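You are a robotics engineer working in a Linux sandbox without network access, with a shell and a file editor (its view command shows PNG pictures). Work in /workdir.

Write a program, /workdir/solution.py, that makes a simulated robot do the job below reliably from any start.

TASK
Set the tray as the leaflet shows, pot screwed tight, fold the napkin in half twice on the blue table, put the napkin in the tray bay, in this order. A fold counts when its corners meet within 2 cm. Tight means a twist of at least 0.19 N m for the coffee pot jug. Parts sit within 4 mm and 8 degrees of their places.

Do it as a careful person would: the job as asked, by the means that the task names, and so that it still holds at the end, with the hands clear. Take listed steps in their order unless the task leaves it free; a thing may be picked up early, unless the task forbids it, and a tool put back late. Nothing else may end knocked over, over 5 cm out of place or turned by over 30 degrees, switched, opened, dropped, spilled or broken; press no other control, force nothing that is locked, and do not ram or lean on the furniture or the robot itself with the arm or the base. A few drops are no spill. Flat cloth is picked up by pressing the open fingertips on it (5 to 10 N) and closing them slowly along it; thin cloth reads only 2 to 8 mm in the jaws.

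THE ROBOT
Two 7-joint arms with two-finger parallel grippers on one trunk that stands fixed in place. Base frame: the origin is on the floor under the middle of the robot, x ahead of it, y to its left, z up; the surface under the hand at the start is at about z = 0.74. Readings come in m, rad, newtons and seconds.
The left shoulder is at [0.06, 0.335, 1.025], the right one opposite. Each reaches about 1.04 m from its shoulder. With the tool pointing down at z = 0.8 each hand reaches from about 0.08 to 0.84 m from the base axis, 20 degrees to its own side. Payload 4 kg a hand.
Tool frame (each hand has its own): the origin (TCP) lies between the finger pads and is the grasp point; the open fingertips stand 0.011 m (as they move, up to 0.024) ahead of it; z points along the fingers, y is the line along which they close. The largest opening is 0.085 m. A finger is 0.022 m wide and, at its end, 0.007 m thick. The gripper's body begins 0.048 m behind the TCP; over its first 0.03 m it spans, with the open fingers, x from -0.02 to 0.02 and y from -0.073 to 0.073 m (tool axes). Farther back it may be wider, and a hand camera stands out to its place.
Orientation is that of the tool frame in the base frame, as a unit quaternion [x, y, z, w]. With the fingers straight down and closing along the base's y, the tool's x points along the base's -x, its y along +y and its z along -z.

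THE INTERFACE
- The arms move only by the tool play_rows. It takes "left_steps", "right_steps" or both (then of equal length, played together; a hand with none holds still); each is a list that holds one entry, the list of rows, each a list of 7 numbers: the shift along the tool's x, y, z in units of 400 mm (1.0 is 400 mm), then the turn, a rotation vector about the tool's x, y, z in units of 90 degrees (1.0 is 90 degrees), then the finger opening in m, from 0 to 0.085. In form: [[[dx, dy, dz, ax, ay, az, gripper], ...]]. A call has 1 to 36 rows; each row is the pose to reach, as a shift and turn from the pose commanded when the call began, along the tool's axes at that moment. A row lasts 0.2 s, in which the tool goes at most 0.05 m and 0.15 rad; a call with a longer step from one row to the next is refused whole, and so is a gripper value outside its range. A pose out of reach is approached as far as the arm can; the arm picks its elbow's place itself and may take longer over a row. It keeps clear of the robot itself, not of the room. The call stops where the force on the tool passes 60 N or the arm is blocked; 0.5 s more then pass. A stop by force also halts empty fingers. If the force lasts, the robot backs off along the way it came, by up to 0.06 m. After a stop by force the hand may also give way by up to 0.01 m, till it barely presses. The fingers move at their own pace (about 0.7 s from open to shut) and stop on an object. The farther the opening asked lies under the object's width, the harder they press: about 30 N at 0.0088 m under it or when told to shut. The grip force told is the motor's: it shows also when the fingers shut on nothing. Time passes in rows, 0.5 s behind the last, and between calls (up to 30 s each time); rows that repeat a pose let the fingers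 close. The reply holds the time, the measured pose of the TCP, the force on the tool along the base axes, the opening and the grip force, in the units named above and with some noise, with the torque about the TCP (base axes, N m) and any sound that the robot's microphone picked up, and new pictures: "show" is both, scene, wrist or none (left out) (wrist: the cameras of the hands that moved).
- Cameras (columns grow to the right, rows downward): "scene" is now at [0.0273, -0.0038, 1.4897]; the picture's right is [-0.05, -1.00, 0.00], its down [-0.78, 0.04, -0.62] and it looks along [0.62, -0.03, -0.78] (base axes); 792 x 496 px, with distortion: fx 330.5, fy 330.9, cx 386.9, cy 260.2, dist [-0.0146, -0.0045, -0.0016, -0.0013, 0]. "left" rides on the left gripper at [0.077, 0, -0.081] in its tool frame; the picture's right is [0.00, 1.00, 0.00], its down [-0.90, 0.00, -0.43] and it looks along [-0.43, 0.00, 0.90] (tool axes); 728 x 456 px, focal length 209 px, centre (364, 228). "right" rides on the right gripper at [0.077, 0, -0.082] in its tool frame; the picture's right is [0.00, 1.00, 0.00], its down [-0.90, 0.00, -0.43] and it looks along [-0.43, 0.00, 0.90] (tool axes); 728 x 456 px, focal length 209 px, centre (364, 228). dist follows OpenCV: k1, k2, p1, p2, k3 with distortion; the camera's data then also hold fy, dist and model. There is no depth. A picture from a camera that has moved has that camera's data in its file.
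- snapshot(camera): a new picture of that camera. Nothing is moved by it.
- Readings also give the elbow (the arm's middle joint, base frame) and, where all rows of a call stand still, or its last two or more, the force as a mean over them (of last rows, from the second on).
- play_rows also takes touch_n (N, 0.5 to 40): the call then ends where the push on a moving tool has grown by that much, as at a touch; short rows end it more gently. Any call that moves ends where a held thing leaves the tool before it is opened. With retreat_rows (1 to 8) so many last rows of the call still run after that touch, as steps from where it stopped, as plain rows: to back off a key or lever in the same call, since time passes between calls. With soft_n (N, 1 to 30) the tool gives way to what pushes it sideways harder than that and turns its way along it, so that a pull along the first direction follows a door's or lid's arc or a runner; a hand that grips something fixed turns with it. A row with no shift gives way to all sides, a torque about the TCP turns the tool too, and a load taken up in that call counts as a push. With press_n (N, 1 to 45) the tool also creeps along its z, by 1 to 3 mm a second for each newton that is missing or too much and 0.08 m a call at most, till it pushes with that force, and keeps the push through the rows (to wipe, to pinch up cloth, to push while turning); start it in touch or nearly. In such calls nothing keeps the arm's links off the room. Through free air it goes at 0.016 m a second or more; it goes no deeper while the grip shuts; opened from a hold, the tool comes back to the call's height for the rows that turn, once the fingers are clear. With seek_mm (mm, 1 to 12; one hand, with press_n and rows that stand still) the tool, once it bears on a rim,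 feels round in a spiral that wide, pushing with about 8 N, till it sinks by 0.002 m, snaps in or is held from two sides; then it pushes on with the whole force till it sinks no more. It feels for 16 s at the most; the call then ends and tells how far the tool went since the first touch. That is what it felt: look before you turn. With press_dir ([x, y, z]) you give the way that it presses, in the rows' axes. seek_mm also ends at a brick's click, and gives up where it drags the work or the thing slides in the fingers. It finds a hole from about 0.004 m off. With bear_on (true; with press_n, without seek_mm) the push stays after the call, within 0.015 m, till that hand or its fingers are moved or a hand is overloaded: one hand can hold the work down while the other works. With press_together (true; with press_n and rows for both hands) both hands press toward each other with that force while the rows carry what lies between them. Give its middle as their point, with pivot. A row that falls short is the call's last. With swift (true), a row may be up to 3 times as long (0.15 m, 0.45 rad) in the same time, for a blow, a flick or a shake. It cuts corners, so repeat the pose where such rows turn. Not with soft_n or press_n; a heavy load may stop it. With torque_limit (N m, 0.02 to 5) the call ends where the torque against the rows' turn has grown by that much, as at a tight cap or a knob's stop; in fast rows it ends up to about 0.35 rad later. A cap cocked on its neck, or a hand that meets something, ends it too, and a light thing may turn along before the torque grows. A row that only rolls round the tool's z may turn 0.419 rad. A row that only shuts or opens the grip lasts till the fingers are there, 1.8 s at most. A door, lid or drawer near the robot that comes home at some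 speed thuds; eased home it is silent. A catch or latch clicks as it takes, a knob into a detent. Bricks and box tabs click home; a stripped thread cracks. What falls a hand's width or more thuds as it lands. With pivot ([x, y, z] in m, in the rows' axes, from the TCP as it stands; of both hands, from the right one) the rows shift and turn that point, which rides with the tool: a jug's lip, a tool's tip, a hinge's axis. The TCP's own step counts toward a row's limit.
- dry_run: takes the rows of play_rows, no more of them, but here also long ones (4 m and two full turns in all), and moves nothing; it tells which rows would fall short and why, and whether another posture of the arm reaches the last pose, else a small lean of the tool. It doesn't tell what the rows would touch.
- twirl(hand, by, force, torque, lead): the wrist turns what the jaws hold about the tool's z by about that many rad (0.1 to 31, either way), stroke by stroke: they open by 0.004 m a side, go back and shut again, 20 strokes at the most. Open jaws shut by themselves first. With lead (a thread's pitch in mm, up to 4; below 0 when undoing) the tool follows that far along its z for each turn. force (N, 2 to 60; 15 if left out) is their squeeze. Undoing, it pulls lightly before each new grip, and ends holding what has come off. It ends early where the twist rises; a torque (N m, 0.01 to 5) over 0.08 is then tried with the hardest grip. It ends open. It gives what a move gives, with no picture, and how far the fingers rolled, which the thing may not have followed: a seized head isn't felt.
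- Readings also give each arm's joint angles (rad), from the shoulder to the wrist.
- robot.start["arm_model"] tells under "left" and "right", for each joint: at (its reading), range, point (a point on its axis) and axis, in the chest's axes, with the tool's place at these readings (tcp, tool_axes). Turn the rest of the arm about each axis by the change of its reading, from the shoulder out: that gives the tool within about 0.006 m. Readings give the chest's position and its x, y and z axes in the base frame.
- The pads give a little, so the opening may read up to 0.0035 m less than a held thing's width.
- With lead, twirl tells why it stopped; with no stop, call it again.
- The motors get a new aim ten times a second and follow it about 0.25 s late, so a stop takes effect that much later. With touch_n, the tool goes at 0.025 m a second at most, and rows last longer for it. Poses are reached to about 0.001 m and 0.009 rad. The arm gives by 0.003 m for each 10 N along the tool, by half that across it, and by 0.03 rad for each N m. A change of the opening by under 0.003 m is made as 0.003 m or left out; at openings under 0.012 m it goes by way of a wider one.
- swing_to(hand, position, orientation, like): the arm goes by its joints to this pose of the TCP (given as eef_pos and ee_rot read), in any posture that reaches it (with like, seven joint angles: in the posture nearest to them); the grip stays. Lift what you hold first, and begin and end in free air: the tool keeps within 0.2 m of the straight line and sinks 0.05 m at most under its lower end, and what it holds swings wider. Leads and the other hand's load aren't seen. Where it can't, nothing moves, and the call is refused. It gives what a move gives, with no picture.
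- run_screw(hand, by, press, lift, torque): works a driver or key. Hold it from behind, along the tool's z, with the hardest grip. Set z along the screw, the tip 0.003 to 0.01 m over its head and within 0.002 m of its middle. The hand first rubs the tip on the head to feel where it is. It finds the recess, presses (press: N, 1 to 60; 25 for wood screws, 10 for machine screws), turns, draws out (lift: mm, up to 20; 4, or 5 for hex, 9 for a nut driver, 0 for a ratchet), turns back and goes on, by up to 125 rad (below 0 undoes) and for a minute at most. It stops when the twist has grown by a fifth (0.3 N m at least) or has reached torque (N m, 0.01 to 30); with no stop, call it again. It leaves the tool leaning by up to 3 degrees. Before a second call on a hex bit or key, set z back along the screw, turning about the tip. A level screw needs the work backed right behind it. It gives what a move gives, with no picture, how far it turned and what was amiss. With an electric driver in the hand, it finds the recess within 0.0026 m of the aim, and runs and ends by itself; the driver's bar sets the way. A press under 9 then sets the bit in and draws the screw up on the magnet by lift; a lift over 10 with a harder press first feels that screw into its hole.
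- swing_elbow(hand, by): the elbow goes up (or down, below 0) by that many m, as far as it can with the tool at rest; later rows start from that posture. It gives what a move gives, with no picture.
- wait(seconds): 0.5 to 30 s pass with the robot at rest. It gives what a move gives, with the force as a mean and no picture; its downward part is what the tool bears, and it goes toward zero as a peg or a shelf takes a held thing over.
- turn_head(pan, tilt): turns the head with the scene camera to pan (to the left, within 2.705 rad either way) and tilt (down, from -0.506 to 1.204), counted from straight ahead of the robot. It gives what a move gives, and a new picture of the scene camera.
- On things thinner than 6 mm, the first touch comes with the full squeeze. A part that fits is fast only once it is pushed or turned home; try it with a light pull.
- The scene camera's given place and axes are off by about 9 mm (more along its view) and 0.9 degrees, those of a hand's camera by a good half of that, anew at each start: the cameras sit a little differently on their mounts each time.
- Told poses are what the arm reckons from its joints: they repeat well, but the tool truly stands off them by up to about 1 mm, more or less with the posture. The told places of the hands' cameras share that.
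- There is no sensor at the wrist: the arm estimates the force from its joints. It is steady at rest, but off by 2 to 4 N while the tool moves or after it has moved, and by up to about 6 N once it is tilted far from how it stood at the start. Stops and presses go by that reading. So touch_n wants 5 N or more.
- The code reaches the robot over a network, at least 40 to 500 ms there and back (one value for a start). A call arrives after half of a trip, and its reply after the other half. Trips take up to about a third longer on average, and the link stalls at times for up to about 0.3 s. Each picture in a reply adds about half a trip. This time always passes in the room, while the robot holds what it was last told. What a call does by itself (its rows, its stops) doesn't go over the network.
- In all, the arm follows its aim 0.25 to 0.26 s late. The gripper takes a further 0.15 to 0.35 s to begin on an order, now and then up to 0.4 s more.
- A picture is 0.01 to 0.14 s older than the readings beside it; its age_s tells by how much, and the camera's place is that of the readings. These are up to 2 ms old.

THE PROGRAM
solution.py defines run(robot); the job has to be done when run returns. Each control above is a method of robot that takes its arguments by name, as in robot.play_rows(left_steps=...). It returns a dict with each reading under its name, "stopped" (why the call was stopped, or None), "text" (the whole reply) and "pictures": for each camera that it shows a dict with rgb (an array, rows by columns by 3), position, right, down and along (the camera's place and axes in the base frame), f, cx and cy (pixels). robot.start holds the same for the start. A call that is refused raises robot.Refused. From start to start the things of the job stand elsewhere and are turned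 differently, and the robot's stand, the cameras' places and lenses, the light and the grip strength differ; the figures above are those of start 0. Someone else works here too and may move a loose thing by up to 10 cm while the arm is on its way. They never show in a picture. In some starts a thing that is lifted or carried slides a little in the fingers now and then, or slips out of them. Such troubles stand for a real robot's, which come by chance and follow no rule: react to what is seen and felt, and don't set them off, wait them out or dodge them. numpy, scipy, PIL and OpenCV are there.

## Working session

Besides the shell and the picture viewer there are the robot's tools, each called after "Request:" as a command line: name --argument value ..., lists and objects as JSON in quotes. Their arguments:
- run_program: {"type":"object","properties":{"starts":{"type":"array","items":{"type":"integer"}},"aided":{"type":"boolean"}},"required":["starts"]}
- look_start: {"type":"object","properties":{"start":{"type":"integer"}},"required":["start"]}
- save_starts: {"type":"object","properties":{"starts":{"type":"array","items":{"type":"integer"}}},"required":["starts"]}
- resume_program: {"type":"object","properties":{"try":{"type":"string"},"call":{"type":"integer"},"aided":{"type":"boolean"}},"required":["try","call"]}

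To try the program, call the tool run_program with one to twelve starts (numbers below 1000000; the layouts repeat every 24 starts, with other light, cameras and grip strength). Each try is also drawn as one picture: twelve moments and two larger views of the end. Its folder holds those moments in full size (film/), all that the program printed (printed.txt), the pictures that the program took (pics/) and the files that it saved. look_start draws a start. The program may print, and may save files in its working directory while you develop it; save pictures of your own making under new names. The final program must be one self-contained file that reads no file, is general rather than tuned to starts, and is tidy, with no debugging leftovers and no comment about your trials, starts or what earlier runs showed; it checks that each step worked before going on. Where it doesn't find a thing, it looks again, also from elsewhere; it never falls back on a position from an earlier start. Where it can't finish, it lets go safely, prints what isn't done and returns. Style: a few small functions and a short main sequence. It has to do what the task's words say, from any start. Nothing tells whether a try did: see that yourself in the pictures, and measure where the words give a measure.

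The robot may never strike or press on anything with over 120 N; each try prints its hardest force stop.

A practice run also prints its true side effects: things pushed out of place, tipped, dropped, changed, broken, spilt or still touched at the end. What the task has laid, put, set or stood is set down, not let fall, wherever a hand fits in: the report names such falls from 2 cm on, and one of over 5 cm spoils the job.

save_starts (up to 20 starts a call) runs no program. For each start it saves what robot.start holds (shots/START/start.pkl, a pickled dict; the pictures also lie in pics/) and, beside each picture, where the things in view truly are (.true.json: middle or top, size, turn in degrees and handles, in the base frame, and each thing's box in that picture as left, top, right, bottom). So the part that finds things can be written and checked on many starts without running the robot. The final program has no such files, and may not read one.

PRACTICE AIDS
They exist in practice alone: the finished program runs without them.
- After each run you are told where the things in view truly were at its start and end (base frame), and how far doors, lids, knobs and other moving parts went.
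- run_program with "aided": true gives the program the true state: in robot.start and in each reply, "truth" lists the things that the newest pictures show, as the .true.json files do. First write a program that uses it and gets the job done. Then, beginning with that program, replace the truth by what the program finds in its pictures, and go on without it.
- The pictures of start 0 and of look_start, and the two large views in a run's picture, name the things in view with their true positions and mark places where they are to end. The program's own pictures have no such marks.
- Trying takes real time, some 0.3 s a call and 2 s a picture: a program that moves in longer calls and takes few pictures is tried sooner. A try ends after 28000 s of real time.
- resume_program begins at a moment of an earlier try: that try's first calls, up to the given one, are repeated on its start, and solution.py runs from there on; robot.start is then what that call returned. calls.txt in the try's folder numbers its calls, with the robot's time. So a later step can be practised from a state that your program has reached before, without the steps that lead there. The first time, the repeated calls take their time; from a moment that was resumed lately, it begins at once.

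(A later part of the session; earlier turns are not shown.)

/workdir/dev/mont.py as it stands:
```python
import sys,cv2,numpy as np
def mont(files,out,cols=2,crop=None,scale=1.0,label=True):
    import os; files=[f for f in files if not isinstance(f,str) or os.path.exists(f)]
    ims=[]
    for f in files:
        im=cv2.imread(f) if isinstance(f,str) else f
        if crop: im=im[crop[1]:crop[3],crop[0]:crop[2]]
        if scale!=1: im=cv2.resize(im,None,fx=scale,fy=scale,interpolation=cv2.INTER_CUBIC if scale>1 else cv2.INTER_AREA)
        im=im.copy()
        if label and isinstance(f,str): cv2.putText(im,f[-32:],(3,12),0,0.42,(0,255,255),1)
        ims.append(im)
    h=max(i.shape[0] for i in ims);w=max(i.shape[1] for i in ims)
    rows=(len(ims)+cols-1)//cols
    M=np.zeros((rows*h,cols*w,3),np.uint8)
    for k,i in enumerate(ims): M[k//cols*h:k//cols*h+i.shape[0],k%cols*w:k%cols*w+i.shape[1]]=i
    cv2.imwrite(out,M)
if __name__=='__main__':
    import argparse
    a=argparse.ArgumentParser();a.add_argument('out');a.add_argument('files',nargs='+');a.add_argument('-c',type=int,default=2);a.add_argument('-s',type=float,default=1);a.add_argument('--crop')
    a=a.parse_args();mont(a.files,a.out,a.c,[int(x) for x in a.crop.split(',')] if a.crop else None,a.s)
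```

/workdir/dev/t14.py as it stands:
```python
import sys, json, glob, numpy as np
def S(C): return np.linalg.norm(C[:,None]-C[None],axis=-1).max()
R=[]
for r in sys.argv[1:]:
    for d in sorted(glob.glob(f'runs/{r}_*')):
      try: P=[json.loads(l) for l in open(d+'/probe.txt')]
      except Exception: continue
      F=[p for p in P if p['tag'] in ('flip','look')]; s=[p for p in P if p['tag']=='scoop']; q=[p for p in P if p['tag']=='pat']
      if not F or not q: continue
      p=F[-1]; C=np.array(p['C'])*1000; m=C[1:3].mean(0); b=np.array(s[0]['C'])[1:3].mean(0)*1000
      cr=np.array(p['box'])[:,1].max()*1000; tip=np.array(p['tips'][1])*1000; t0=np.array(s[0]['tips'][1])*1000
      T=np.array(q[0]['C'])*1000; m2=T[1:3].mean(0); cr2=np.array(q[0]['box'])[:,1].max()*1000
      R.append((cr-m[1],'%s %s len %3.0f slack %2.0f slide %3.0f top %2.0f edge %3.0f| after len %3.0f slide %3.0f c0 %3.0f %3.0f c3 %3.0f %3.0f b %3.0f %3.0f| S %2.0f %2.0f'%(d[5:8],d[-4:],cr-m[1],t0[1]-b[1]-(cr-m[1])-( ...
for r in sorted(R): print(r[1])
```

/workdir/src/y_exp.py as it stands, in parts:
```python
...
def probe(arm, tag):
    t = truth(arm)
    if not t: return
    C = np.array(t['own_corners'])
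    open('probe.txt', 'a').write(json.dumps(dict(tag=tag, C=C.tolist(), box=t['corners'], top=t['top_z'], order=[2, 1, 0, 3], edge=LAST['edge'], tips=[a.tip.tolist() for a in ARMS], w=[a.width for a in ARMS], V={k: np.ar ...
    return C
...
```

Request:
run_program --starts '[1203,1218,1210,1219,1205,1229,1227,1234,1243,1251,1253,1258]' --aided true

```text
start 1203: the program ran to its end; ended at 147 s after 57 calls; force stops 0; side effects: none; picture: runs/077_start1203/film.png
truly, at the start (base frame, m): coffee pot boiler middle [0.829, -0.126, 0.772], turned -115.0 degrees; coffee funnel middle [0.52, -0.388, 0.779], turned -96.0 degrees; filter gasket middle [0.512, -0.458, 0.762], turned -96.0 degrees; coffee pot lid middle [0.722, -0.093, 0.757], turned -93.0 degrees; demitasse middle [0.642, -0.683, 0.762], turned 11.0 degrees; demitasse middle [0.537, -0.553, 0.762], turned 161.0 degrees; blue sugar bowl middle [0.548, -0.074, 0.758], turned -85.0 degrees; sugar bowl lid middle [0.624, -0.128, 0.755], turned -107.0 degrees; coffee pot jug middle [0.529, -0.2, 0.775], turned 96.0 degrees; napkin middle [0.678, 0.186, 0.74], its own corners [[0.57, 0.38, 0.741], [0.487, 0.089, 0.741], [0.778, 0.0, 0.741], [0.86, 0.291, 0.742]], 100% lying open; blue table top [0.815, -0.15, 0.74], turned -90.0 degrees; tray bay top [0.72, -0.482, 0.745], turned -90.0 degrees; funnel rest middle [0.516, -0.423, 0.759], turned -96.0 degrees; coffee tray middle [0.72, -0.4, 0.75], turned -90.0 degrees
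truly, at the end (base frame, m): coffee pot boiler middle [0.829, -0.126, 0.772], turned -115.0 degrees; coffee funnel middle [0.52, -0.388, 0.779], turned -96.0 degrees; filter gasket middle [0.512, -0.458, 0.762], turned -96.0 degrees; coffee pot lid middle [0.722, -0.093, 0.757], turned -93.0 degrees; demitasse middle [0.642, -0.683, 0.762], turned 11.0 degrees; demitasse middle [0.537, -0.553, 0.762], turned 161.0 degrees; blue sugar bowl middle [0.548, -0.074, 0.758], turned -85.0 degrees; sugar bowl lid middle [0.624, -0.128, 0.755], turned -107.0 degrees; coffee pot jug middle [0.529, -0.2, 0.775], turned 96.0 degrees; napkin middle [0.716, -0.496, 0.753], its own corners [[0.641, -0.562, 0.755], [0.644, -0.564, 0.754], [0.652, -0.563, 0.748], [0.65, -0.558, 0.759]], 24% lying open; blue table top [0.815, -0.15, 0.74], turned -90.0 degrees; tray bay top [0.72, -0.482, 0.745], turned -90.0 degrees; coffee tray middle [0.72, -0.4, 0.75], turned -90.0 degrees; funnel rest middle [0.516, -0.423, 0.759], turned -96.0 degrees; coffee tray leaflet middle [0.999, -0.43, 0.873], turned -102.0 degrees

start 1218: the program ran to its end; ended at 172 s after 64 calls; force stops 0; side effects: none; picture: runs/077_start1218/film.png
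truly, at the start (base frame, m): coffee pot boiler middle [0.805, -0.078, 0.772], turned -114.0 degrees; coffee funnel middle [0.531, -0.25, 0.779], turned -102.0 degrees; filter gasket middle [0.516, -0.319, 0.762], turned -102.0 degrees; coffee pot lid middle [0.7, -0.08, 0.757], turned -90.0 degrees; demitasse middle [0.554, -0.439, 0.762], turned 45.0 degrees; demitasse middle [0.651, -0.594, 0.762], turned 28.0 degrees; blue sugar bowl middle [0.525, -0.021, 0.758], turned -159.0 degrees; sugar bowl lid middle [0.624, -0.097, 0.755], turned -89.0 degrees; coffee pot jug middle [0.518, -0.13, 0.775], turned -11.0 degrees; napkin middle [0.686, 0.198, 0.74], its own corners [[0.523, 0.349, 0.741], [0.535, 0.047, 0.741], [0.839, 0.053, 0.741], [0.827, 0.355, 0.742]], 100% lying open; blue table top [0.815, -0.1, 0.74], turned -90.0 degrees; tray bay top [0.72, -0.432, 0.745], turned -90.0 degrees; funnel rest middle [0.524, -0.284, 0.759], turned -102.0 degrees; coffee tray middle [0.72, -0.35, 0.75], turned -90.0 degrees
truly, at the end (base frame, m): coffee pot boiler middle [0.805, -0.078, 0.772], turned -114.0 degrees; coffee funnel middle [0.531, -0.25, 0.779], turned -102.0 degrees; filter gasket middle [0.516, -0.319, 0.762], turned -102.0 degrees; coffee pot lid middle [0.7, -0.08, 0.757], turned -90.0 degrees; demitasse middle [0.554, -0.439, 0.762], turned 45.0 degrees; demitasse middle [0.651, -0.594, 0.762], turned 28.0 degrees; blue sugar bowl middle [0.525, -0.021, 0.758], turned -159.0 degrees; sugar bowl lid middle [0.624, -0.097, 0.755], turned -89.0 degrees; coffee pot jug middle [0.518, -0.13, 0.775], turned -11.0 degrees; napkin middle [0.716, -0.45, 0.751], its own corners [[0.637, -0.51, 0.747], [0.639, -0.508, 0.747], [0.652, -0.513, 0.747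], [0.648, -0.516, 0.75]], 24% lying open; blue table top [0.815, -0.1, 0.74], turned -90.0 degrees; tray bay top [0.72, -0.432, 0.745], turned -90.0 degrees; coffee tray middle [0.72, -0.35, 0.75], turned -90.0 degrees; funnel rest middle [0.524, -0.284, 0.759], turned -102.0 degrees; coffee tray leaflet middle [1.01, -0.255, 0.873], turned -89.0 degrees

start 1210: the program ran to its end; ended at 155 s after 57 calls; force stops 0; side effects: none; picture: runs/077_start1210/film.png
truly, at the start (base frame, m): coffee pot boiler middle [0.891, -0.11, 0.772], turned -92.0 degrees; coffee funnel middle [0.482, -0.268, 0.779], turned -85.0 degrees; filter gasket middle [0.488, -0.338, 0.762], turned -85.0 degrees; coffee pot lid middle [0.698, -0.054, 0.757], turned -78.0 degrees; demitasse middle [0.488, -0.432, 0.762], turned -109.0 degrees; demitasse middle [0.472, -0.583, 0.762], turned 137.0 degrees; blue sugar bowl middle [0.481, -0.033, 0.758], turned -105.0 degrees; sugar bowl lid middle [0.615, -0.082, 0.755], turned -90.0 degrees; coffee pot jug middle [0.473, -0.139, 0.775], turned -22.0 degrees; napkin middle [0.696, 0.169, 0.74], its own corners [[0.542, 0.329, 0.741], [0.537, 0.027, 0.741], [0.84, 0.015, 0.741], [0.846, 0.317, 0.742]], 100% lying open; blue table top [0.765, -0.1, 0.74], turned -90.0 degrees; tray bay top [0.67, -0.432, 0.745], turned -90.0 degrees; funnel rest middle [0.485, -0.303, 0.759], turned -85.0 degrees; coffee tray middle [0.67, -0.35, 0.75], turned -90.0 degrees
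truly, at the end (base frame, m): coffee pot boiler middle [0.891, -0.11, 0.772], turned -92.0 degrees; coffee funnel middle [0.482, -0.268, 0.779], turned -85.0 degrees; filter gasket middle [0.488, -0.338, 0.762], turned -85.0 degrees; coffee pot lid middle [0.698, -0.054, 0.757], turned -78.0 degrees; demitasse middle [0.488, -0.432, 0.762], turned -109.0 degrees; demitasse middle [0.472, -0.583, 0.762], turned 137.0 degrees; blue sugar bowl middle [0.481, -0.033, 0.758], turned -105.0 degrees; sugar bowl lid middle [0.615, -0.082, 0.755], turned -90.0 degrees; coffee pot jug middle [0.473, -0.139, 0.775], turned -22.0 degrees; napkin middle [0.667, -0.45, 0.753], its own corners [[0.586, -0.518, 0.747], [0.591, -0.521, 0.748], [0.595, -0.517, 0.747], [0.599, -0.51, 0.753]], 24% lying open; blue table top [0.765, -0.1, 0.74], turned -90.0 degrees; tray bay top [0.67, -0.432, 0.745], turned -90.0 degrees; coffee tray middle [0.67, -0.35, 0.75], turned -90.0 degrees; funnel rest middle [0.485, -0.303, 0.759], turned -85.0 degrees; coffee tray leaflet middle [0.912, -0.403, 0.873], turned -88.0 degrees

start 1219: the program ran to its end; ended at 152 s after 57 calls; force stops 0; side effects: none; picture: runs/077_start1219/film.png
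truly, at the start (base frame, m): coffee pot boiler middle [0.836, -0.073, 0.772], turned -102.0 degrees; coffee funnel middle [0.496, -0.315, 0.779], turned -97.0 degrees; filter gasket middle [0.487, -0.384, 0.762], turned -97.0 degrees; coffee pot lid middle [0.714, -0.078, 0.757], turned -68.0 degrees; demitasse middle [0.477, -0.476, 0.762], turned 150.0 degrees; demitasse middle [0.616, -0.626, 0.762], turned 51.0 degrees; blue sugar bowl middle [0.471, -0.034, 0.758], turned -80.0 degrees; sugar bowl lid middle [0.579, -0.07, 0.755], turned -172.0 degrees; coffee pot jug middle [0.487, -0.141, 0.775], turned 89.0 degrees; napkin middle [0.606, 0.219, 0.74], its own corners [[0.447, 0.374, 0.741], [0.452, 0.071, 0.741], [0.755, 0.07, 0.741], [0.751, 0.372, 0.742]], 100% lying open; blue table top [0.765, -0.1, 0.74], turned -90.0 degrees; tray bay top [0.67, -0.432, 0.745], turned -90.0 degrees; funnel rest middle [0.491, -0.35, 0.759], turned -97.0 degrees; coffee tray middle [0.67, -0.35, 0.75], turned -90.0 degrees
truly, at the end (base frame, m): coffee pot boiler middle [0.836, -0.073, 0.772], turned -102.0 degrees; coffee funnel middle [0.496, -0.315, 0.779], turned -97.0 degrees; filter gasket middle [0.487, -0.384, 0.762], turned -97.0 degrees; coffee pot lid middle [0.714, -0.078, 0.757], turned -68.0 degrees; demitasse middle [0.477, -0.476, 0.762], turned 150.0 degrees; demitasse middle [0.616, -0.626, 0.762], turned 51.0 degrees; blue sugar bowl middle [0.471, -0.034, 0.758], turned -80.0 degrees; sugar bowl lid middle [0.579, -0.07, 0.755], turned -172.0 degrees; coffee pot jug middle [0.487, -0.141, 0.775], turned 89.0 degrees; napkin middle [0.669, -0.451, 0.75], its own corners [[0.59, -0.511, 0.748], [0.594, -0.514, 0.748], [0.601, -0.511, 0.747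], [0.599, -0.514, 0.753]], 25% lying open; blue table top [0.765, -0.1, 0.74], turned -90.0 degrees; tray bay top [0.67, -0.432, 0.745], turned -90.0 degrees; coffee tray middle [0.67, -0.35, 0.75], turned -90.0 degrees; funnel rest middle [0.491, -0.35, 0.759], turned -97.0 degrees

start 1205: the program ran to its end; ended at 142 s after 57 calls; force stops 0; side effects: none; picture: runs/077_start1205/film.png
truly, at the start (base frame, m): coffee pot boiler middle [0.7, -0.075, 0.772], turned -90.0 degrees; coffee funnel middle [0.425, -0.244, 0.779], turned -86.0 degrees; filter gasket middle [0.43, -0.314, 0.762], turned -86.0 degrees; coffee pot lid middle [0.603, -0.097, 0.757], turned -91.0 degrees; demitasse middle [0.455, -0.478, 0.762], turned -108.0 degrees; demitasse middle [0.472, -0.63, 0.762], turned 56.0 degrees; blue sugar bowl middle [0.847, -0.047, 0.758], turned 162.0 degrees; sugar bowl lid middle [0.548, -0.012, 0.755], turned -84.0 degrees; coffee pot jug middle [0.41, -0.106, 0.775], turned 100.0 degrees; napkin middle [0.571, 0.205, 0.74], its own corners [[0.374, 0.306, 0.741], [0.467, 0.019, 0.741], [0.758, 0.107, 0.741], [0.664, 0.394, 0.742]], 100% lying open; blue table top [0.715, -0.1, 0.74], turned -90.0 degrees; tray bay top [0.62, -0.432, 0.745], turned -90.0 degrees; coffee tray middle [0.62, -0.35, 0.75], turned -90.0 degrees; funnel rest middle [0.427, -0.279, 0.759], turned -86.0 degrees; coffee tray leaflet middle [0.889, -0.34, 0.873], turned -96.0 degrees
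truly, at the end (base frame, m): coffee pot boiler middle [0.7, -0.075, 0.772], turned -90.0 degrees; coffee funnel middle [0.425, -0.244, 0.779], turned -86.0 degrees; filter gasket middle [0.43, -0.314, 0.762], turned -86.0 degrees; coffee pot lid middle [0.603, -0.097, 0.757], turned -91.0 degrees; demitasse middle [0.455, -0.478, 0.762], turned -108.0 degrees; demitasse middle [0.472, -0.63, 0.762], turned 56.0 degrees; blue sugar bowl middle [0.847, -0.047, 0.758], turned 162.0 degrees; sugar bowl lid middle [0.548, -0.012, 0.755], turned -84.0 degrees; coffee pot jug middle [0.41, -0.106, 0.775], turned 100.0 degrees; napkin middle [0.614, -0.444, 0.75], its own corners [[0.539, -0.52, 0.749], [0.543, -0.515, 0.748], [0.549, -0.513, 0.747], [0.543, -0.507, 0.751]], 26% lying open; blue table top [0.715, -0.1, 0.74], turned -90.0 degrees; tray bay top [0.62, -0.432, 0.745], turned -90.0 degrees; coffee tray middle [0.62, -0.35, 0.75], turned -90.0 degrees; funnel rest middle [0.427, -0.279, 0.759], turned -86.0 degrees; coffee tray leaflet middle [0.889, -0.34, 0.873], turned -96.0 degrees

start 1229: the program ran to its end; ended at 146 s after 57 calls; force stops 0; side effects: none; picture: runs/077_start1229/film.png
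truly, at the start (base frame, m): coffee pot boiler middle [0.7, -0.075, 0.772], turned -90.0 degrees; coffee funnel middle [0.425, -0.244, 0.779], turned -86.0 degrees; filter gasket middle [0.43, -0.314, 0.762], turned -86.0 degrees; coffee pot lid middle [0.603, -0.097, 0.757], turned -91.0 degrees; demitasse middle [0.455, -0.478, 0.762], turned -108.0 degrees; demitasse middle [0.472, -0.629, 0.762], turned 56.0 degrees; blue sugar bowl middle [0.847, -0.047, 0.758], turned 162.0 degrees; sugar bowl lid middle [0.548, -0.012, 0.755], turned -84.0 degrees; coffee pot jug middle [0.41, -0.106, 0.775], turned 100.0 degrees; napkin middle [0.571, 0.205, 0.74], its own corners [[0.374, 0.306, 0.741], [0.467, 0.019, 0.741], [0.758, 0.108, 0.741], [0.664, 0.395, 0.742]], 100% lying open; blue table top [0.715, -0.1, 0.74], turned -90.0 degrees; tray bay top [0.62, -0.432, 0.745], turned -90.0 degrees; coffee tray middle [0.62, -0.35, 0.75], turned -90.0 degrees; funnel rest middle [0.427, -0.279, 0.759], turned -86.0 degrees; coffee tray leaflet middle [0.889, -0.34, 0.873], turned -96.0 degrees
truly, at the end (base frame, m): coffee pot boiler middle [0.7, -0.075, 0.772], turned -90.0 degrees; coffee funnel middle [0.425, -0.244, 0.779], turned -86.0 degrees; filter gasket middle [0.43, -0.314, 0.762], turned -86.0 degrees; coffee pot lid middle [0.603, -0.097, 0.757], turned -91.0 degrees; demitasse middle [0.455, -0.478, 0.762], turned -108.0 degrees; demitasse middle [0.472, -0.629, 0.762], turned 56.0 degrees; blue sugar bowl middle [0.847, -0.047, 0.758], turned 162.0 degrees; sugar bowl lid middle [0.548, -0.012, 0.755], turned -84.0 degrees; coffee pot jug middle [0.41, -0.106, 0.775], turned 100.0 degrees; napkin middle [0.618, -0.45, 0.751], its own corners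 [[0.543, -0.509, 0.748], [0.545, -0.516, 0.748], [0.551, -0.512, 0.747], [0.549, -0.515, 0.752]], 25% lying open; blue table top [0.715, -0.1, 0.74], turned -90.0 degrees; tray bay top [0.62, -0.432, 0.745], turned -90.0 degrees; coffee tray middle [0.62, -0.35, 0.75], turned -90.0 degrees; funnel rest middle [0.427, -0.279, 0.759], turned -86.0 degrees; coffee tray leaflet middle [0.889, -0.34, 0.873], turned -96.0 degrees

start 1227: the program ran to its end; ended at 163 s after 60 calls; force stops 0; side effects: none; picture: runs/077_start1227/film.png
truly, at the start (base frame, m): coffee pot boiler middle [0.829, -0.126, 0.772], turned -115.0 degrees; coffee funnel middle [0.52, -0.388, 0.779], turned -96.0 degrees; filter gasket middle [0.512, -0.458, 0.762], turned -96.0 degrees; coffee pot lid middle [0.722, -0.093, 0.757], turned -93.0 degrees; demitasse middle [0.642, -0.683, 0.762], turned 11.0 degrees; demitasse middle [0.537, -0.553, 0.762], turned 161.0 degrees; blue sugar bowl middle [0.548, -0.074, 0.758], turned -85.0 degrees; sugar bowl lid middle [0.624, -0.128, 0.755], turned -107.0 degrees; coffee pot jug middle [0.529, -0.2, 0.775], turned 96.0 degrees; napkin middle [0.678, 0.186, 0.74], its own corners [[0.57, 0.38, 0.741], [0.487, 0.089, 0.741], [0.778, 0.0, 0.741], [0.86, 0.291, 0.742]], 100% lying open; blue table top [0.815, -0.15, 0.74], turned -90.0 degrees; tray bay top [0.72, -0.482, 0.745], turned -90.0 degrees; funnel rest middle [0.516, -0.423, 0.759], turned -96.0 degrees; coffee tray middle [0.72, -0.4, 0.75], turned -90.0 degrees
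truly, at the end (base frame, m): coffee pot boiler middle [0.829, -0.126, 0.772], turned -115.0 degrees; coffee funnel middle [0.52, -0.388, 0.779], turned -96.0 degrees; filter gasket middle [0.512, -0.458, 0.762], turned -96.0 degrees; coffee pot lid middle [0.722, -0.093, 0.757], turned -93.0 degrees; demitasse middle [0.642, -0.683, 0.762], turned 11.0 degrees; demitasse middle [0.537, -0.553, 0.762], turned 161.0 degrees; blue sugar bowl middle [0.548, -0.074, 0.758], turned -85.0 degrees; sugar bowl lid middle [0.624, -0.128, 0.755], turned -107.0 degrees; coffee pot jug middle [0.529, -0.2, 0.775], turned 96.0 degrees; napkin middle [0.712, -0.491, 0.751], its own corners [[0.649, -0.577, 0.747], [0.645, -0.562, 0.747], [0.65, -0.557, 0.747], [0.65, -0.566, 0.751]], 26% lying open; blue table top [0.815, -0.15, 0.74], turned -90.0 degrees; tray bay top [0.72, -0.482, 0.745], turned -90.0 degrees; coffee tray middle [0.72, -0.4, 0.75], turned -90.0 degrees; funnel rest middle [0.516, -0.423, 0.759], turned -96.0 degrees; coffee tray leaflet middle [0.999, -0.43, 0.873], turned -102.0 degrees
regrip

start 1234: the program ran to its end; ended at 139 s after 57 calls; force stops 0; side effects: none; picture: runs/077_start1234/film.png
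truly, at the start (base frame, m): coffee pot boiler middle [0.891, -0.11, 0.772], turned -92.0 degrees; coffee funnel middle [0.482, -0.268, 0.779], turned -85.0 degrees; filter gasket middle [0.488, -0.338, 0.762], turned -85.0 degrees; coffee pot lid middle [0.698, -0.054, 0.757], turned -78.0 degrees; demitasse middle [0.488, -0.432, 0.762], turned -109.0 degrees; demitasse middle [0.472, -0.583, 0.762], turned 137.0 degrees; blue sugar bowl middle [0.481, -0.033, 0.758], turned -105.0 degrees; sugar bowl lid middle [0.615, -0.082, 0.755], turned -90.0 degrees; coffee pot jug middle [0.473, -0.139, 0.775], turned -22.0 degrees; napkin middle [0.696, 0.169, 0.74], its own corners [[0.542, 0.329, 0.741], [0.537, 0.027, 0.741], [0.84, 0.015, 0.741], [0.846, 0.317, 0.742]], 100% lying open; blue table top [0.765, -0.1, 0.74], turned -90.0 degrees; tray bay top [0.67, -0.432, 0.745], turned -90.0 degrees; coffee tray middle [0.67, -0.35, 0.75], turned -90.0 degrees; funnel rest middle [0.485, -0.303, 0.759], turned -85.0 degrees; coffee tray leaflet middle [0.912, -0.403, 0.873], turned -88.0 degrees
truly, at the end (base frame, m): coffee pot boiler middle [0.891, -0.11, 0.772], turned -92.0 degrees; coffee funnel middle [0.482, -0.268, 0.779], turned -85.0 degrees; filter gasket middle [0.488, -0.338, 0.762], turned -85.0 degrees; coffee pot lid middle [0.698, -0.054, 0.757], turned -78.0 degrees; demitasse middle [0.488, -0.432, 0.762], turned -109.0 degrees; demitasse middle [0.472, -0.583, 0.762], turned 137.0 degrees; blue sugar bowl middle [0.481, -0.033, 0.758], turned -105.0 degrees; sugar bowl lid middle [0.615, -0.082, 0.755], turned -90.0 degrees; coffee pot jug middle [0.473, -0.139, 0.775], turned -22.0 degrees; napkin middle [0.67, -0.449, 0.752], its own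 corners [[0.592, -0.507, 0.748], [0.594, -0.513, 0.748], [0.6, -0.509, 0.747], [0.599, -0.51, 0.752]], 25% lying open; blue table top [0.765, -0.1, 0.74], turned -90.0 degrees; tray bay top [0.67, -0.432, 0.745], turned -90.0 degrees; coffee tray middle [0.67, -0.35, 0.75], turned -90.0 degrees; funnel rest middle [0.485, -0.303, 0.759], turned -85.0 degrees; coffee tray leaflet middle [0.912, -0.403, 0.873], turned -88.0 degrees

start 1243: the program ran to its end; ended at 153 s after 57 calls; force stops 0; side effects: none; picture: runs/077_start1243/film.png
truly, at the start (base frame, m): coffee pot boiler middle [0.836, -0.073, 0.772], turned -102.0 degrees; coffee funnel middle [0.496, -0.315, 0.779], turned -97.0 degrees; filter gasket middle [0.487, -0.384, 0.762], turned -97.0 degrees; coffee pot lid middle [0.714, -0.078, 0.757], turned -68.0 degrees; demitasse middle [0.477, -0.476, 0.762], turned 150.0 degrees; demitasse middle [0.616, -0.626, 0.762], turned 51.0 degrees; blue sugar bowl middle [0.471, -0.034, 0.758], turned -80.0 degrees; sugar bowl lid middle [0.579, -0.07, 0.755], turned -172.0 degrees; coffee pot jug middle [0.487, -0.141, 0.775], turned 89.0 degrees; napkin middle [0.606, 0.219, 0.74], its own corners [[0.447, 0.374, 0.741], [0.452, 0.071, 0.741], [0.755, 0.07, 0.741], [0.751, 0.372, 0.742]], 100% lying open; blue table top [0.765, -0.1, 0.74], turned -90.0 degrees; tray bay top [0.67, -0.432, 0.745], turned -90.0 degrees; funnel rest middle [0.491, -0.35, 0.759], turned -97.0 degrees; coffee tray middle [0.67, -0.35, 0.75], turned -90.0 degrees
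truly, at the end (base frame, m): coffee pot boiler middle [0.836, -0.073, 0.772], turned -102.0 degrees; coffee funnel middle [0.496, -0.315, 0.779], turned -97.0 degrees; filter gasket middle [0.487, -0.384, 0.762], turned -97.0 degrees; coffee pot lid middle [0.714, -0.078, 0.757], turned -68.0 degrees; demitasse middle [0.477, -0.476, 0.762], turned 150.0 degrees; demitasse middle [0.616, -0.626, 0.762], turned 51.0 degrees; blue sugar bowl middle [0.471, -0.034, 0.758], turned -80.0 degrees; sugar bowl lid middle [0.579, -0.07, 0.755], turned -172.0 degrees; coffee pot jug middle [0.487, -0.141, 0.775], turned 89.0 degrees; napkin middle [0.667, -0.447, 0.754], its own corners [[0.592, -0.51, 0.748], [0.592, -0.507, 0.748], [0.605, -0.513, 0.747], [0.601, -0.51, 0.755]], 24% lying open; blue table top [0.765, -0.1, 0.74], turned -90.0 degrees; tray bay top [0.67, -0.432, 0.745], turned -90.0 degrees; coffee tray middle [0.67, -0.35, 0.75], turned -90.0 degrees; funnel rest middle [0.491, -0.35, 0.759], turned -97.0 degrees

start 1251: the program ran to its end; ended at 156 s after 57 calls; force stops 0; side effects: none; picture: runs/077_start1251/film.png
truly, at the start (base frame, m): coffee pot boiler middle [0.829, -0.126, 0.772], turned -115.0 degrees; coffee funnel middle [0.52, -0.388, 0.779], turned -96.0 degrees; filter gasket middle [0.512, -0.458, 0.762], turned -96.0 degrees; coffee pot lid middle [0.722, -0.093, 0.757], turned -93.0 degrees; demitasse middle [0.642, -0.683, 0.762], turned 11.0 degrees; demitasse middle [0.537, -0.553, 0.762], turned 161.0 degrees; blue sugar bowl middle [0.548, -0.074, 0.758], turned -85.0 degrees; sugar bowl lid middle [0.624, -0.128, 0.755], turned -107.0 degrees; coffee pot jug middle [0.529, -0.2, 0.775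], turned 96.0 degrees; napkin middle [0.678, 0.186, 0.74], its own corners [[0.57, 0.38, 0.741], [0.487, 0.089, 0.741], [0.778, 0.0, 0.741], [0.86, 0.291, 0.742]], 100% lying open; blue table top [0.815, -0.15, 0.74], turned -90.0 degrees; tray bay top [0.72, -0.482, 0.745], turned -90.0 degrees; funnel rest middle [0.516, -0.423, 0.759], turned -96.0 degrees; coffee tray middle [0.72, -0.4, 0.75], turned -90.0 degrees
truly, at the end (base frame, m): coffee pot boiler middle [0.829, -0.126, 0.772], turned -115.0 degrees; coffee funnel middle [0.52, -0.388, 0.779], turned -96.0 degrees; filter gasket middle [0.512, -0.458, 0.762], turned -96.0 degrees; coffee pot lid middle [0.722, -0.093, 0.757], turned -93.0 degrees; demitasse middle [0.642, -0.683, 0.762], turned 11.0 degrees; demitasse middle [0.537, -0.553, 0.762], turned 161.0 degrees; blue sugar bowl middle [0.548, -0.074, 0.758], turned -85.0 degrees; sugar bowl lid middle [0.624, -0.128, 0.755], turned -107.0 degrees; coffee pot jug middle [0.529, -0.2, 0.775], turned 96.0 degrees; napkin middle [0.71, -0.5, 0.752], its own corners [[0.65, -0.585, 0.747], [0.641, -0.563, 0.747], [0.649, -0.562, 0.747], [0.662, -0.578, 0.757]], 24% lying open; blue table top [0.815, -0.15, 0.74], turned -90.0 degrees; tray bay top [0.72, -0.482, 0.745], turned -90.0 degrees; coffee tray middle [0.72, -0.4, 0.75], turned -90.0 degrees; funnel rest middle [0.516, -0.423, 0.759], turned -96.0 degrees; coffee tray leaflet middle [0.999, -0.43, 0.873], turned -102.0 degrees

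start 1253: the program ran to its end; ended at 152 s after 57 calls; force stops 0; side effects: none; picture: runs/077_start1253/film.png
truly, at the start (base frame, m): coffee pot boiler middle [0.7, -0.075, 0.772], turned -90.0 degrees; coffee funnel middle [0.425, -0.244, 0.779], turned -86.0 degrees; filter gasket middle [0.43, -0.314, 0.762], turned -86.0 degrees; coffee pot lid middle [0.603, -0.097, 0.757], turned -91.0 degrees; demitasse middle [0.455, -0.478, 0.762], turned -108.0 degrees; demitasse middle [0.472, -0.63, 0.762], turned 56.0 degrees; blue sugar bowl middle [0.847, -0.047, 0.758], turned 162.0 degrees; sugar bowl lid middle [0.548, -0.012, 0.755], turned -84.0 degrees; coffee pot jug middle [0.41, -0.106, 0.775], turned 100.0 degrees; napkin middle [0.571, 0.205, 0.74], its own corners [[0.374, 0.306, 0.741], [0.467, 0.019, 0.741], [0.758, 0.107, 0.741], [0.664, 0.394, 0.742]], 100% lying open; blue table top [0.715, -0.1, 0.74], turned -90.0 degrees; tray bay top [0.62, -0.432, 0.745], turned -90.0 degrees; coffee tray middle [0.62, -0.35, 0.75], turned -90.0 degrees; funnel rest middle [0.427, -0.279, 0.759], turned -86.0 degrees; coffee tray leaflet middle [0.889, -0.34, 0.873], turned -96.0 degrees
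truly, at the end (base frame, m): coffee pot boiler middle [0.7, -0.075, 0.772], turned -90.0 degrees; coffee funnel middle [0.425, -0.244, 0.779], turned -86.0 degrees; filter gasket middle [0.43, -0.314, 0.762], turned -86.0 degrees; coffee pot lid middle [0.603, -0.097, 0.757], turned -91.0 degrees; demitasse middle [0.455, -0.478, 0.762], turned -108.0 degrees; demitasse middle [0.472, -0.63, 0.762], turned 56.0 degrees; blue sugar bowl middle [0.847, -0.047, 0.758], turned 162.0 degrees; sugar bowl lid middle [0.548, -0.012, 0.755], turned -84.0 degrees; coffee pot jug middle [0.41, -0.106, 0.775], turned 100.0 degrees; napkin middle [0.616, -0.439, 0.75], its own corners [[0.547, -0.519, 0.748], [0.541, -0.509, 0.747], [0.549, -0.506, 0.747], [0.548, -0.502, 0.752]], 27% lying open; blue table top [0.715, -0.1, 0.74], turned -90.0 degrees; tray bay top [0.62, -0.432, 0.745], turned -90.0 degrees; coffee tray middle [0.62, -0.35, 0.75], turned -90.0 degrees; funnel rest middle [0.427, -0.279, 0.759], turned -86.0 degrees; coffee tray leaflet middle [0.889, -0.34, 0.873], turned -96.0 degrees

start 1258: the program ran to its end; ended at 137 s after 57 calls; force stops 0; side effects: none; picture: runs/077_start1258/film.png
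truly, at the start (base frame, m): coffee pot boiler middle [0.891, -0.11, 0.772], turned -92.0 degrees; coffee funnel middle [0.482, -0.268, 0.779], turned -85.0 degrees; filter gasket middle [0.488, -0.338, 0.762], turned -85.0 degrees; coffee pot lid middle [0.698, -0.054, 0.757], turned -78.0 degrees; demitasse middle [0.488, -0.432, 0.762], turned -109.0 degrees; demitasse middle [0.472, -0.583, 0.762], turned 137.0 degrees; blue sugar bowl middle [0.481, -0.033, 0.758], turned -105.0 degrees; sugar bowl lid middle [0.615, -0.082, 0.755], turned -90.0 degrees; coffee pot jug middle [0.473, -0.139, 0.775], turned -22.0 degrees; napkin middle [0.696, 0.169, 0.74], its own corners [[0.542, 0.329, 0.741], [0.537, 0.027, 0.741], [0.84, 0.015, 0.741], [0.846, 0.317, 0.742]], 100% lying open; blue table top [0.765, -0.1, 0.74], turned -90.0 degrees; tray bay top [0.67, -0.432, 0.745], turned -90.0 degrees; funnel rest middle [0.485, -0.303, 0.759], turned -85.0 degrees; coffee tray middle [0.67, -0.35, 0.75], turned -90.0 degrees; coffee tray leaflet middle [0.912, -0.403, 0.873], turned -88.0 degrees
truly, at the end (base frame, m): coffee pot boiler middle [0.891, -0.11, 0.772], turned -92.0 degrees; coffee funnel middle [0.482, -0.268, 0.779], turned -85.0 degrees; filter gasket middle [0.488, -0.338, 0.762], turned -85.0 degrees; coffee pot lid middle [0.698, -0.054, 0.757], turned -78.0 degrees; demitasse middle [0.488, -0.432, 0.762], turned -109.0 degrees; demitasse middle [0.472, -0.583, 0.762], turned 137.0 degrees; blue sugar bowl middle [0.481, -0.033, 0.758], turned -105.0 degrees; sugar bowl lid middle [0.615, -0.082, 0.755], turned -90.0 degrees; coffee pot jug middle [0.473, -0.139, 0.775], turned -22.0 degrees; napkin middle [0.673, -0.449, 0.752], its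 own corners [[0.613, -0.535, 0.747], [0.593, -0.513, 0.748], [0.598, -0.511, 0.747], [0.598, -0.506, 0.754]], 27% lying open; blue table top [0.765, -0.1, 0.74], turned -90.0 degrees; tray bay top [0.67, -0.432, 0.745], turned -90.0 degrees; coffee tray middle [0.67, -0.35, 0.75], turned -90.0 degrees; funnel rest middle [0.485, -0.303, 0.759], turned -85.0 degrees; coffee tray leaflet middle [0.912, -0.403, 0.873], turned -88.0 degrees
```

```bash
cd /workdir && python dev/t14.py 077
```

```text
077 1243 len 130 slack 47 slide   2 top 41 edge 404| after len 139 slide  -2 c0  -2  -1 c3   8  -2 b -11  12| S 19 14
077 1218 len 131 slack 42 slide   2 top 43 edge 454| after len 135 slide   1 c0  -5   0 c3   9  -2 b -12  12| S 17 15
077 1251 len 133 slack 38 slide   0 top 42 edge 454| after len 134 slide  -8 c0  -4  -2 c3   8  -2 b  -3   3| S 19 28
077 1227 len 134 slack 41 slide  -2 top 43 edge 454| after len 134 slide  -2 c0  10 -16 c3  12  -8 b  -3   1| S 19 20
077 1219 len 137 slack 30 slide   2 top 42 edge 404| after len 142 slide  -0 c0  -6   4 c3   6   2 b  -5   5| S 15 11
077 1234 len 140 slack 27 slide  -1 top 43 edge 404| after len 142 slide  -0 c0  -2   6 c3   4   2 b  -2   4| S 11  9
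077 1229 len 140 slack 27 slide  -3 top 39 edge 354| after len 141 slide   0 c0  -4  11 c3   4   2 b  -3   4| S 16  9
077 1203 len 142 slack 21 slide   3 top 44 edge 454| after len 145 slide  -0 c0  -3   3 c3   8   6 b  -6   6| S 17 13
077 1258 len 142 slack 16 slide   4 top 35 edge 404| after len 148 slide   0 c0   9   2 c3   6   4 b  -4   4| S 21 33
077 1205 len 143 slack 20 slide  -3 top 32 edge 354| after len 146 slide   0 c0  -4  -1 c3   0   6 b  -5   2| S 15 14
077 1253 len 144 slack 15 slide  -2 top 38 edge 354| after len 145 slide   0 c0   6  -8 c3  10   3 b  -3   4| S 16 17
077 1210 len 146 slack  9 slide   4 top 37 edge 404| after len 148 slide   0 c0  -4   4 c3   8   6 b  -1   3| S 16 16
```

```bash
cd /workdir && python - <<'EOF'
import json,glob,numpy as np
for n in (1258,1251,1227,1253,1234):
    P=[json.loads(l) for l in open(f'runs/077_start{n}/probe.txt')]
    print(n, 'edge',P[0]['edge'])
    for p in P:
        C=np.array(p['C'])*1000; m=C[1:3].mean(0)
        if p['tag'] in('scoop0',) or np.ptp(C,axis=0).max()>100:
            print('  %-7s c0-c3'%p['tag'],(C[0]-C[3]).round(),'c1-c2',(C[1]-C[2]).round(),'c0 x-edge %.0f'%(C[0,0]-p['edge']*1000), 'c2 x-edge %.0f'%(C[2,0]-p['edge']*1000),np.round(p['w'],4)); continue
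        print('  %-7s'%p['tag'],'m',(m-[p['edge']*1000,0,740]).round(),*[(C[i]-m).round() for i in (3,0,1,2)],'tip',(np.array(p['tips'][1])*1000-m).round(),np.round(p['w'][1],4))
EOF
ls runs/077_start1258/pics | grep png | tr '\n' ' '
```

```text
1258 edge 0.4045
  let_go  c0-c3 [-5.  5.  1.] c1-c2 [-4.  4.  5.] c0 x-edge -16 c2 x-edge -16 [0.0024 0.024 ]
  scoop0  c0-c3 [-5.  5.  1.] c1-c2 [-4.  4.  6.] c0 x-edge -16 c2 x-edge -16 [0.0024 0.024 ]
  scoop   c0-c3 [-5.  4.  7.] c1-c2 [-4.  3.  6.] c0 x-edge -14 c2 x-edge -16 [0.0024 0.0024]
  flip    m [-20.  14.  -2.] [18. 16. 34.] [16. 22. 38.] [-2.  2.  2.] [ 2. -2. -2.] tip [28. 13. 19.] 0.0032
  let_go  m [-20.  15.  -2.] [ 8.  5. 24.] [ 12. -10.  18.] [-2.  2.  2.] [ 2. -2. -2.] tip [-24. -18. 110.] 0.024
  pat     m [-24.  15.  -3.] [ 6.  4. 17.] [9. 2. 5.] [-2.  2.  3.] [ 2. -2. -3.] tip [41. 19. 45.] 0.0
  scoop   m [-11.  26.  32.] [-4.  2.  4.] [ 10. -26.   4.] [-4.  0.  4.] [ 4. -0. -4.] tip [  9.  16. -23.] 0.0032
  let_go  m [ 191. -512.    8.] [2. 7. 8.] [ 18. -23.  -0.] [-2. -1.  0.] [ 2.  1. -0.] tip [-17.  18. 104.] 0.0304
  pat     m [ 191. -512.    8.] [2. 6. 6.] [ 18. -23.  -0.] [-2. -1.  0.] [ 2.  1. -0.] tip [25. 31. 40.] 0.0
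1251 edge 0.45449999999999996
  let_go  c0-c3 [-6.  6.  3.] c1-c2 [-3.  5.  4.] c0 x-edge -19 c2 x-edge -18 [0.002  0.0245]
  scoop0  c0-c3 [-6.  6.  3.] c1-c2 [-3.  5.  4.] c0 x-edge -19 c2 x-edge -18 [0.002  0.0245]
  scoop   c0-c3 [-6.  6.  9.] c1-c2 [-3.  5.  5.] c0 x-edge -12 c2 x-edge -18 [0.002 0.002]
  flip    m [-23.  13.  -2.] [22. 13. 36.] [15. 12. 44.] [-1.  2.  3.] [ 1. -2. -3.] tip [35. 17. 17.] 0.002
  let_go  m [-23.  12.  -4.] [11. -4. 20.] [-1. -5. 14.] [-1.  2.  2.] [ 1. -2. -2.] tip [-19. -15. 110.] 0.024
  pat     m [-25.   6. -10.] [ 8. -2. 16.] [-4. -2. 10.] [-2.  2.  2.] [ 2. -2. -2.] tip [42. 30. 53.] 0.0
  scoop   m [-14.  21.  29.] [ 13. -13.   7.] [  8. -15.  15.] [-3.  1.  4.] [ 3. -1. -4.] tip [ 13.   9. -21.] 0.0065
  let_go  m [ 190. -562.    7.] [ 12. -10.   6.] [ -2. -12.   0.] [-4. -0.  0.] [4. 0. 0.] tip [-16.  18. 105.] 0.0305
  pat     m [ 191. -562.    7.] [ 17. -16.  10.] [  5. -22.   0.] [-4. -0.  0.] [4. 0. 0.] tip [25. 31. 42.] 0.0
1227 edge 0.45449999999999996
  let_go  c0-c3 [-6.  5.  2.] c1-c2 [-4.  3.  4.] c0 x-edge -19 c2 x-edge -16 [0.0024 0.0245]
  scoop0  c0-c3 [-6.  5.  1.] c1-c2 [-3.  3.  4.] c0 x-edge -19 c2 x-edge -16 [0.0024 0.0245]
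  scoop   c0-c3 [-6.  3.  9.] c1-c2 [-3.  3.  4.] c0 x-edge -11 c2 x-edge -16 [0.0024 0.002 ]
  flip    m [-23.   8.  -4.] [22. 15. 38.] [14. 17. 46.] [-2.  1.  2.] [ 2. -1. -2.] tip [34. 23. 19.] 0.002
  let_go  m [-23.   7.  -4.] [10. -1. 14.] [-2. -1.  6.] [-2.  1.  2.] [ 2. -1. -2.] tip [-18. -12. 109.] 0.0241
  pat     m [-20.   6.  -5.] [12. -8.  7.] [ 10. -16.   2.] [-2.  0.  2.] [ 2. -0. -2.] tip [38. 29. 48.] 0.0
  scoop   m [-11.  15.  30.] [  2. -10.  10.] [  4. -15.  13.] [-2. -1.  4.] [ 2.  1. -4.] tip [ 13.  10. -21.] 0.0031
  let_go  m [ 193. -560.    7.] [ 3. -6.  4.] [  2. -18.   0.] [-2. -2.  0.] [2. 2. 0.] tip [-18.  15. 104.] 0.0303
  pat     m [ 193. -560.    7.] [ 2. -6.  4.] [  2. -18.   0.] [-2. -2.  0.] [2. 2. 0.] tip [22. 26. 40.] 0.0
1253 edge 0.3545
  let_go  c0-c3 [-6.  7.  2.] c1-c2 [-4.  6.  5.] c0 x-edge -20 c2 x-edge -18 [0.0024 0.024 ]
  scoop0  c0-c3 [-6.  7.  1.] c1-c2 [-4.  6.  4.] c0 x-edge -20 c2 x-edge -18 [0.0024 0.024 ]
  scoop   c0-c3 [-7.  4.  9.] c1-c2 [-4.  6.  4.] c0 x-edge -14 c2 x-edge -18 [0.0024 0.0019]
  flip    m [-22.   8.  -2.] [16. 14. 32.] [10. 16. 40.] [-1.  2.  2.] [ 1. -2. -2.] tip [27. 16. 16.] 0.0024
  let_go  m [-22.   9.  -4.] [10.  3. 10.] [ 6. -8.  4.] [-2.  2.  2.] [ 2. -2. -2.] tip [-24. -13. 109.] 0.0243
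  pat     m [-22.   9.  -5.] [10.  3. 11.] [ 6. -8.  5.] [-2.  2.  2.] [ 2. -2. -2.] tip [40. 25. 47.] 0.0
  scoop   m [-14.  20.  28.] [ 4. -4.  3.] [  5. -12.   9.] [-3.  0.  3.] [ 3.  0. -3.] tip [ 12.  11. -20.] 0.0035
  let_go  m [ 190. -508.    7.] [3. 6. 5.] [  2. -12.   1.] [-4. -2.  0.] [4. 2. 0.] tip [-17.  14. 105.] 0.0301
  pat     m [ 190. -508.    7.] [3. 6. 5.] [  2. -12.   1.] [-4. -2.  0.] [4. 2. 0.] tip [25. 26. 42.] 0.0
1234 edge 0.4045
  let_go  c0-c3 [-6.  5.  1.] c1-c2 [-3.  5.  5.] c0 x-edge -18 c2 x-edge -18 [0.002  0.0244]
  scoop0  c0-c3 [-6.  6.  1.] c1-c2 [-3.  4.  6.] c0 x-edge -18 c2 x-edge -18 [0.002  0.0244]
  scoop   c0-c3 [-5.  3.  8.] c1-c2 [-3.  5.  6.] c0 x-edge -14 c2 x-edge -18 [0.002 0.002]
  flip    m [-22.  10.  -2.] [16. 16. 38.] [11. 18. 45.] [-1.  2.  3.] [ 1. -2. -3.] tip [29. 17. 19.] 0.002
  let_go  m [-20.   9.  -3.] [ 7.  2. 17.] [-1.  3. 12.] [-1.  2.  3.] [ 1. -2. -3.] tip [-25. -14. 110.] 0.024
  pat     m [-20.   9.  -3.] [4. 2. 7.] [-2.  6.  4.] [-1.  2.  3.] [ 1. -2. -3.] tip [38. 26. 44.] 0.0
  scoop   m [-8. 20. 31.] [-2. -4.  9.] [-6.  2.  6.] [-4. -0.  4.] [ 4.  0. -4.] tip [  7.  16. -21.] 0.0036
  let_go  m [ 192. -511.    8.] [2. 1. 4.] [-5.  5.  0.] [-3. -2.  0.] [ 3.  2. -0.] tip [-19.  19. 105.] 0.0296
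  pat     m [ 192. -511.    8.] [2. 1. 4.] [-5.  4.  0.] [-3. -2.  0.] [ 3.  2. -0.] tip [24. 29. 41.] 0.0
000_left.png 000_right.png 000_scene.png 010_left.png 014_left.png 025_right.png 031_right.png 036_right.png 039_right.png 043_right.png 050_right.png 051_right.png 059_right.png 067_right.png 073_right.png 075_right.png 
```

```bash
cd /workdir && rm -f v/m.png; for n in 1258 1251 1227 1234; do ls runs/077_start$n/pics/*_right.png | tail -7 | head -5; done > /tmp/l.txt; python dev/mont.py v/m.png $(cat /tmp/l.txt) -c 5 -s 0.8 --crop 140,0,600,380; cat /tmp/l.txt | sed 's/.*start//' | tr '\n' ' '
```

```text
1258/pics/043_right.png 1258/pics/050_right.png 1258/pics/051_right.png 1258/pics/059_right.png 1258/pics/067_right.png 1251/pics/043_right.png 1251/pics/050_right.png 1251/pics/051_right.png 1251/pics/059_right.png 1251/pics/068_right.png 1227/pics/044_right.png 1227/pics/051_right.png 1227/pics/052_right.png 1227/pics/064_right.png 1227/pics/072_right.png 1234/pics/043_right.png 1234/pics/050_right.png 1234/pics/051_right.png 1234/pics/059_right.png 1234/pics/067_right.png 
```

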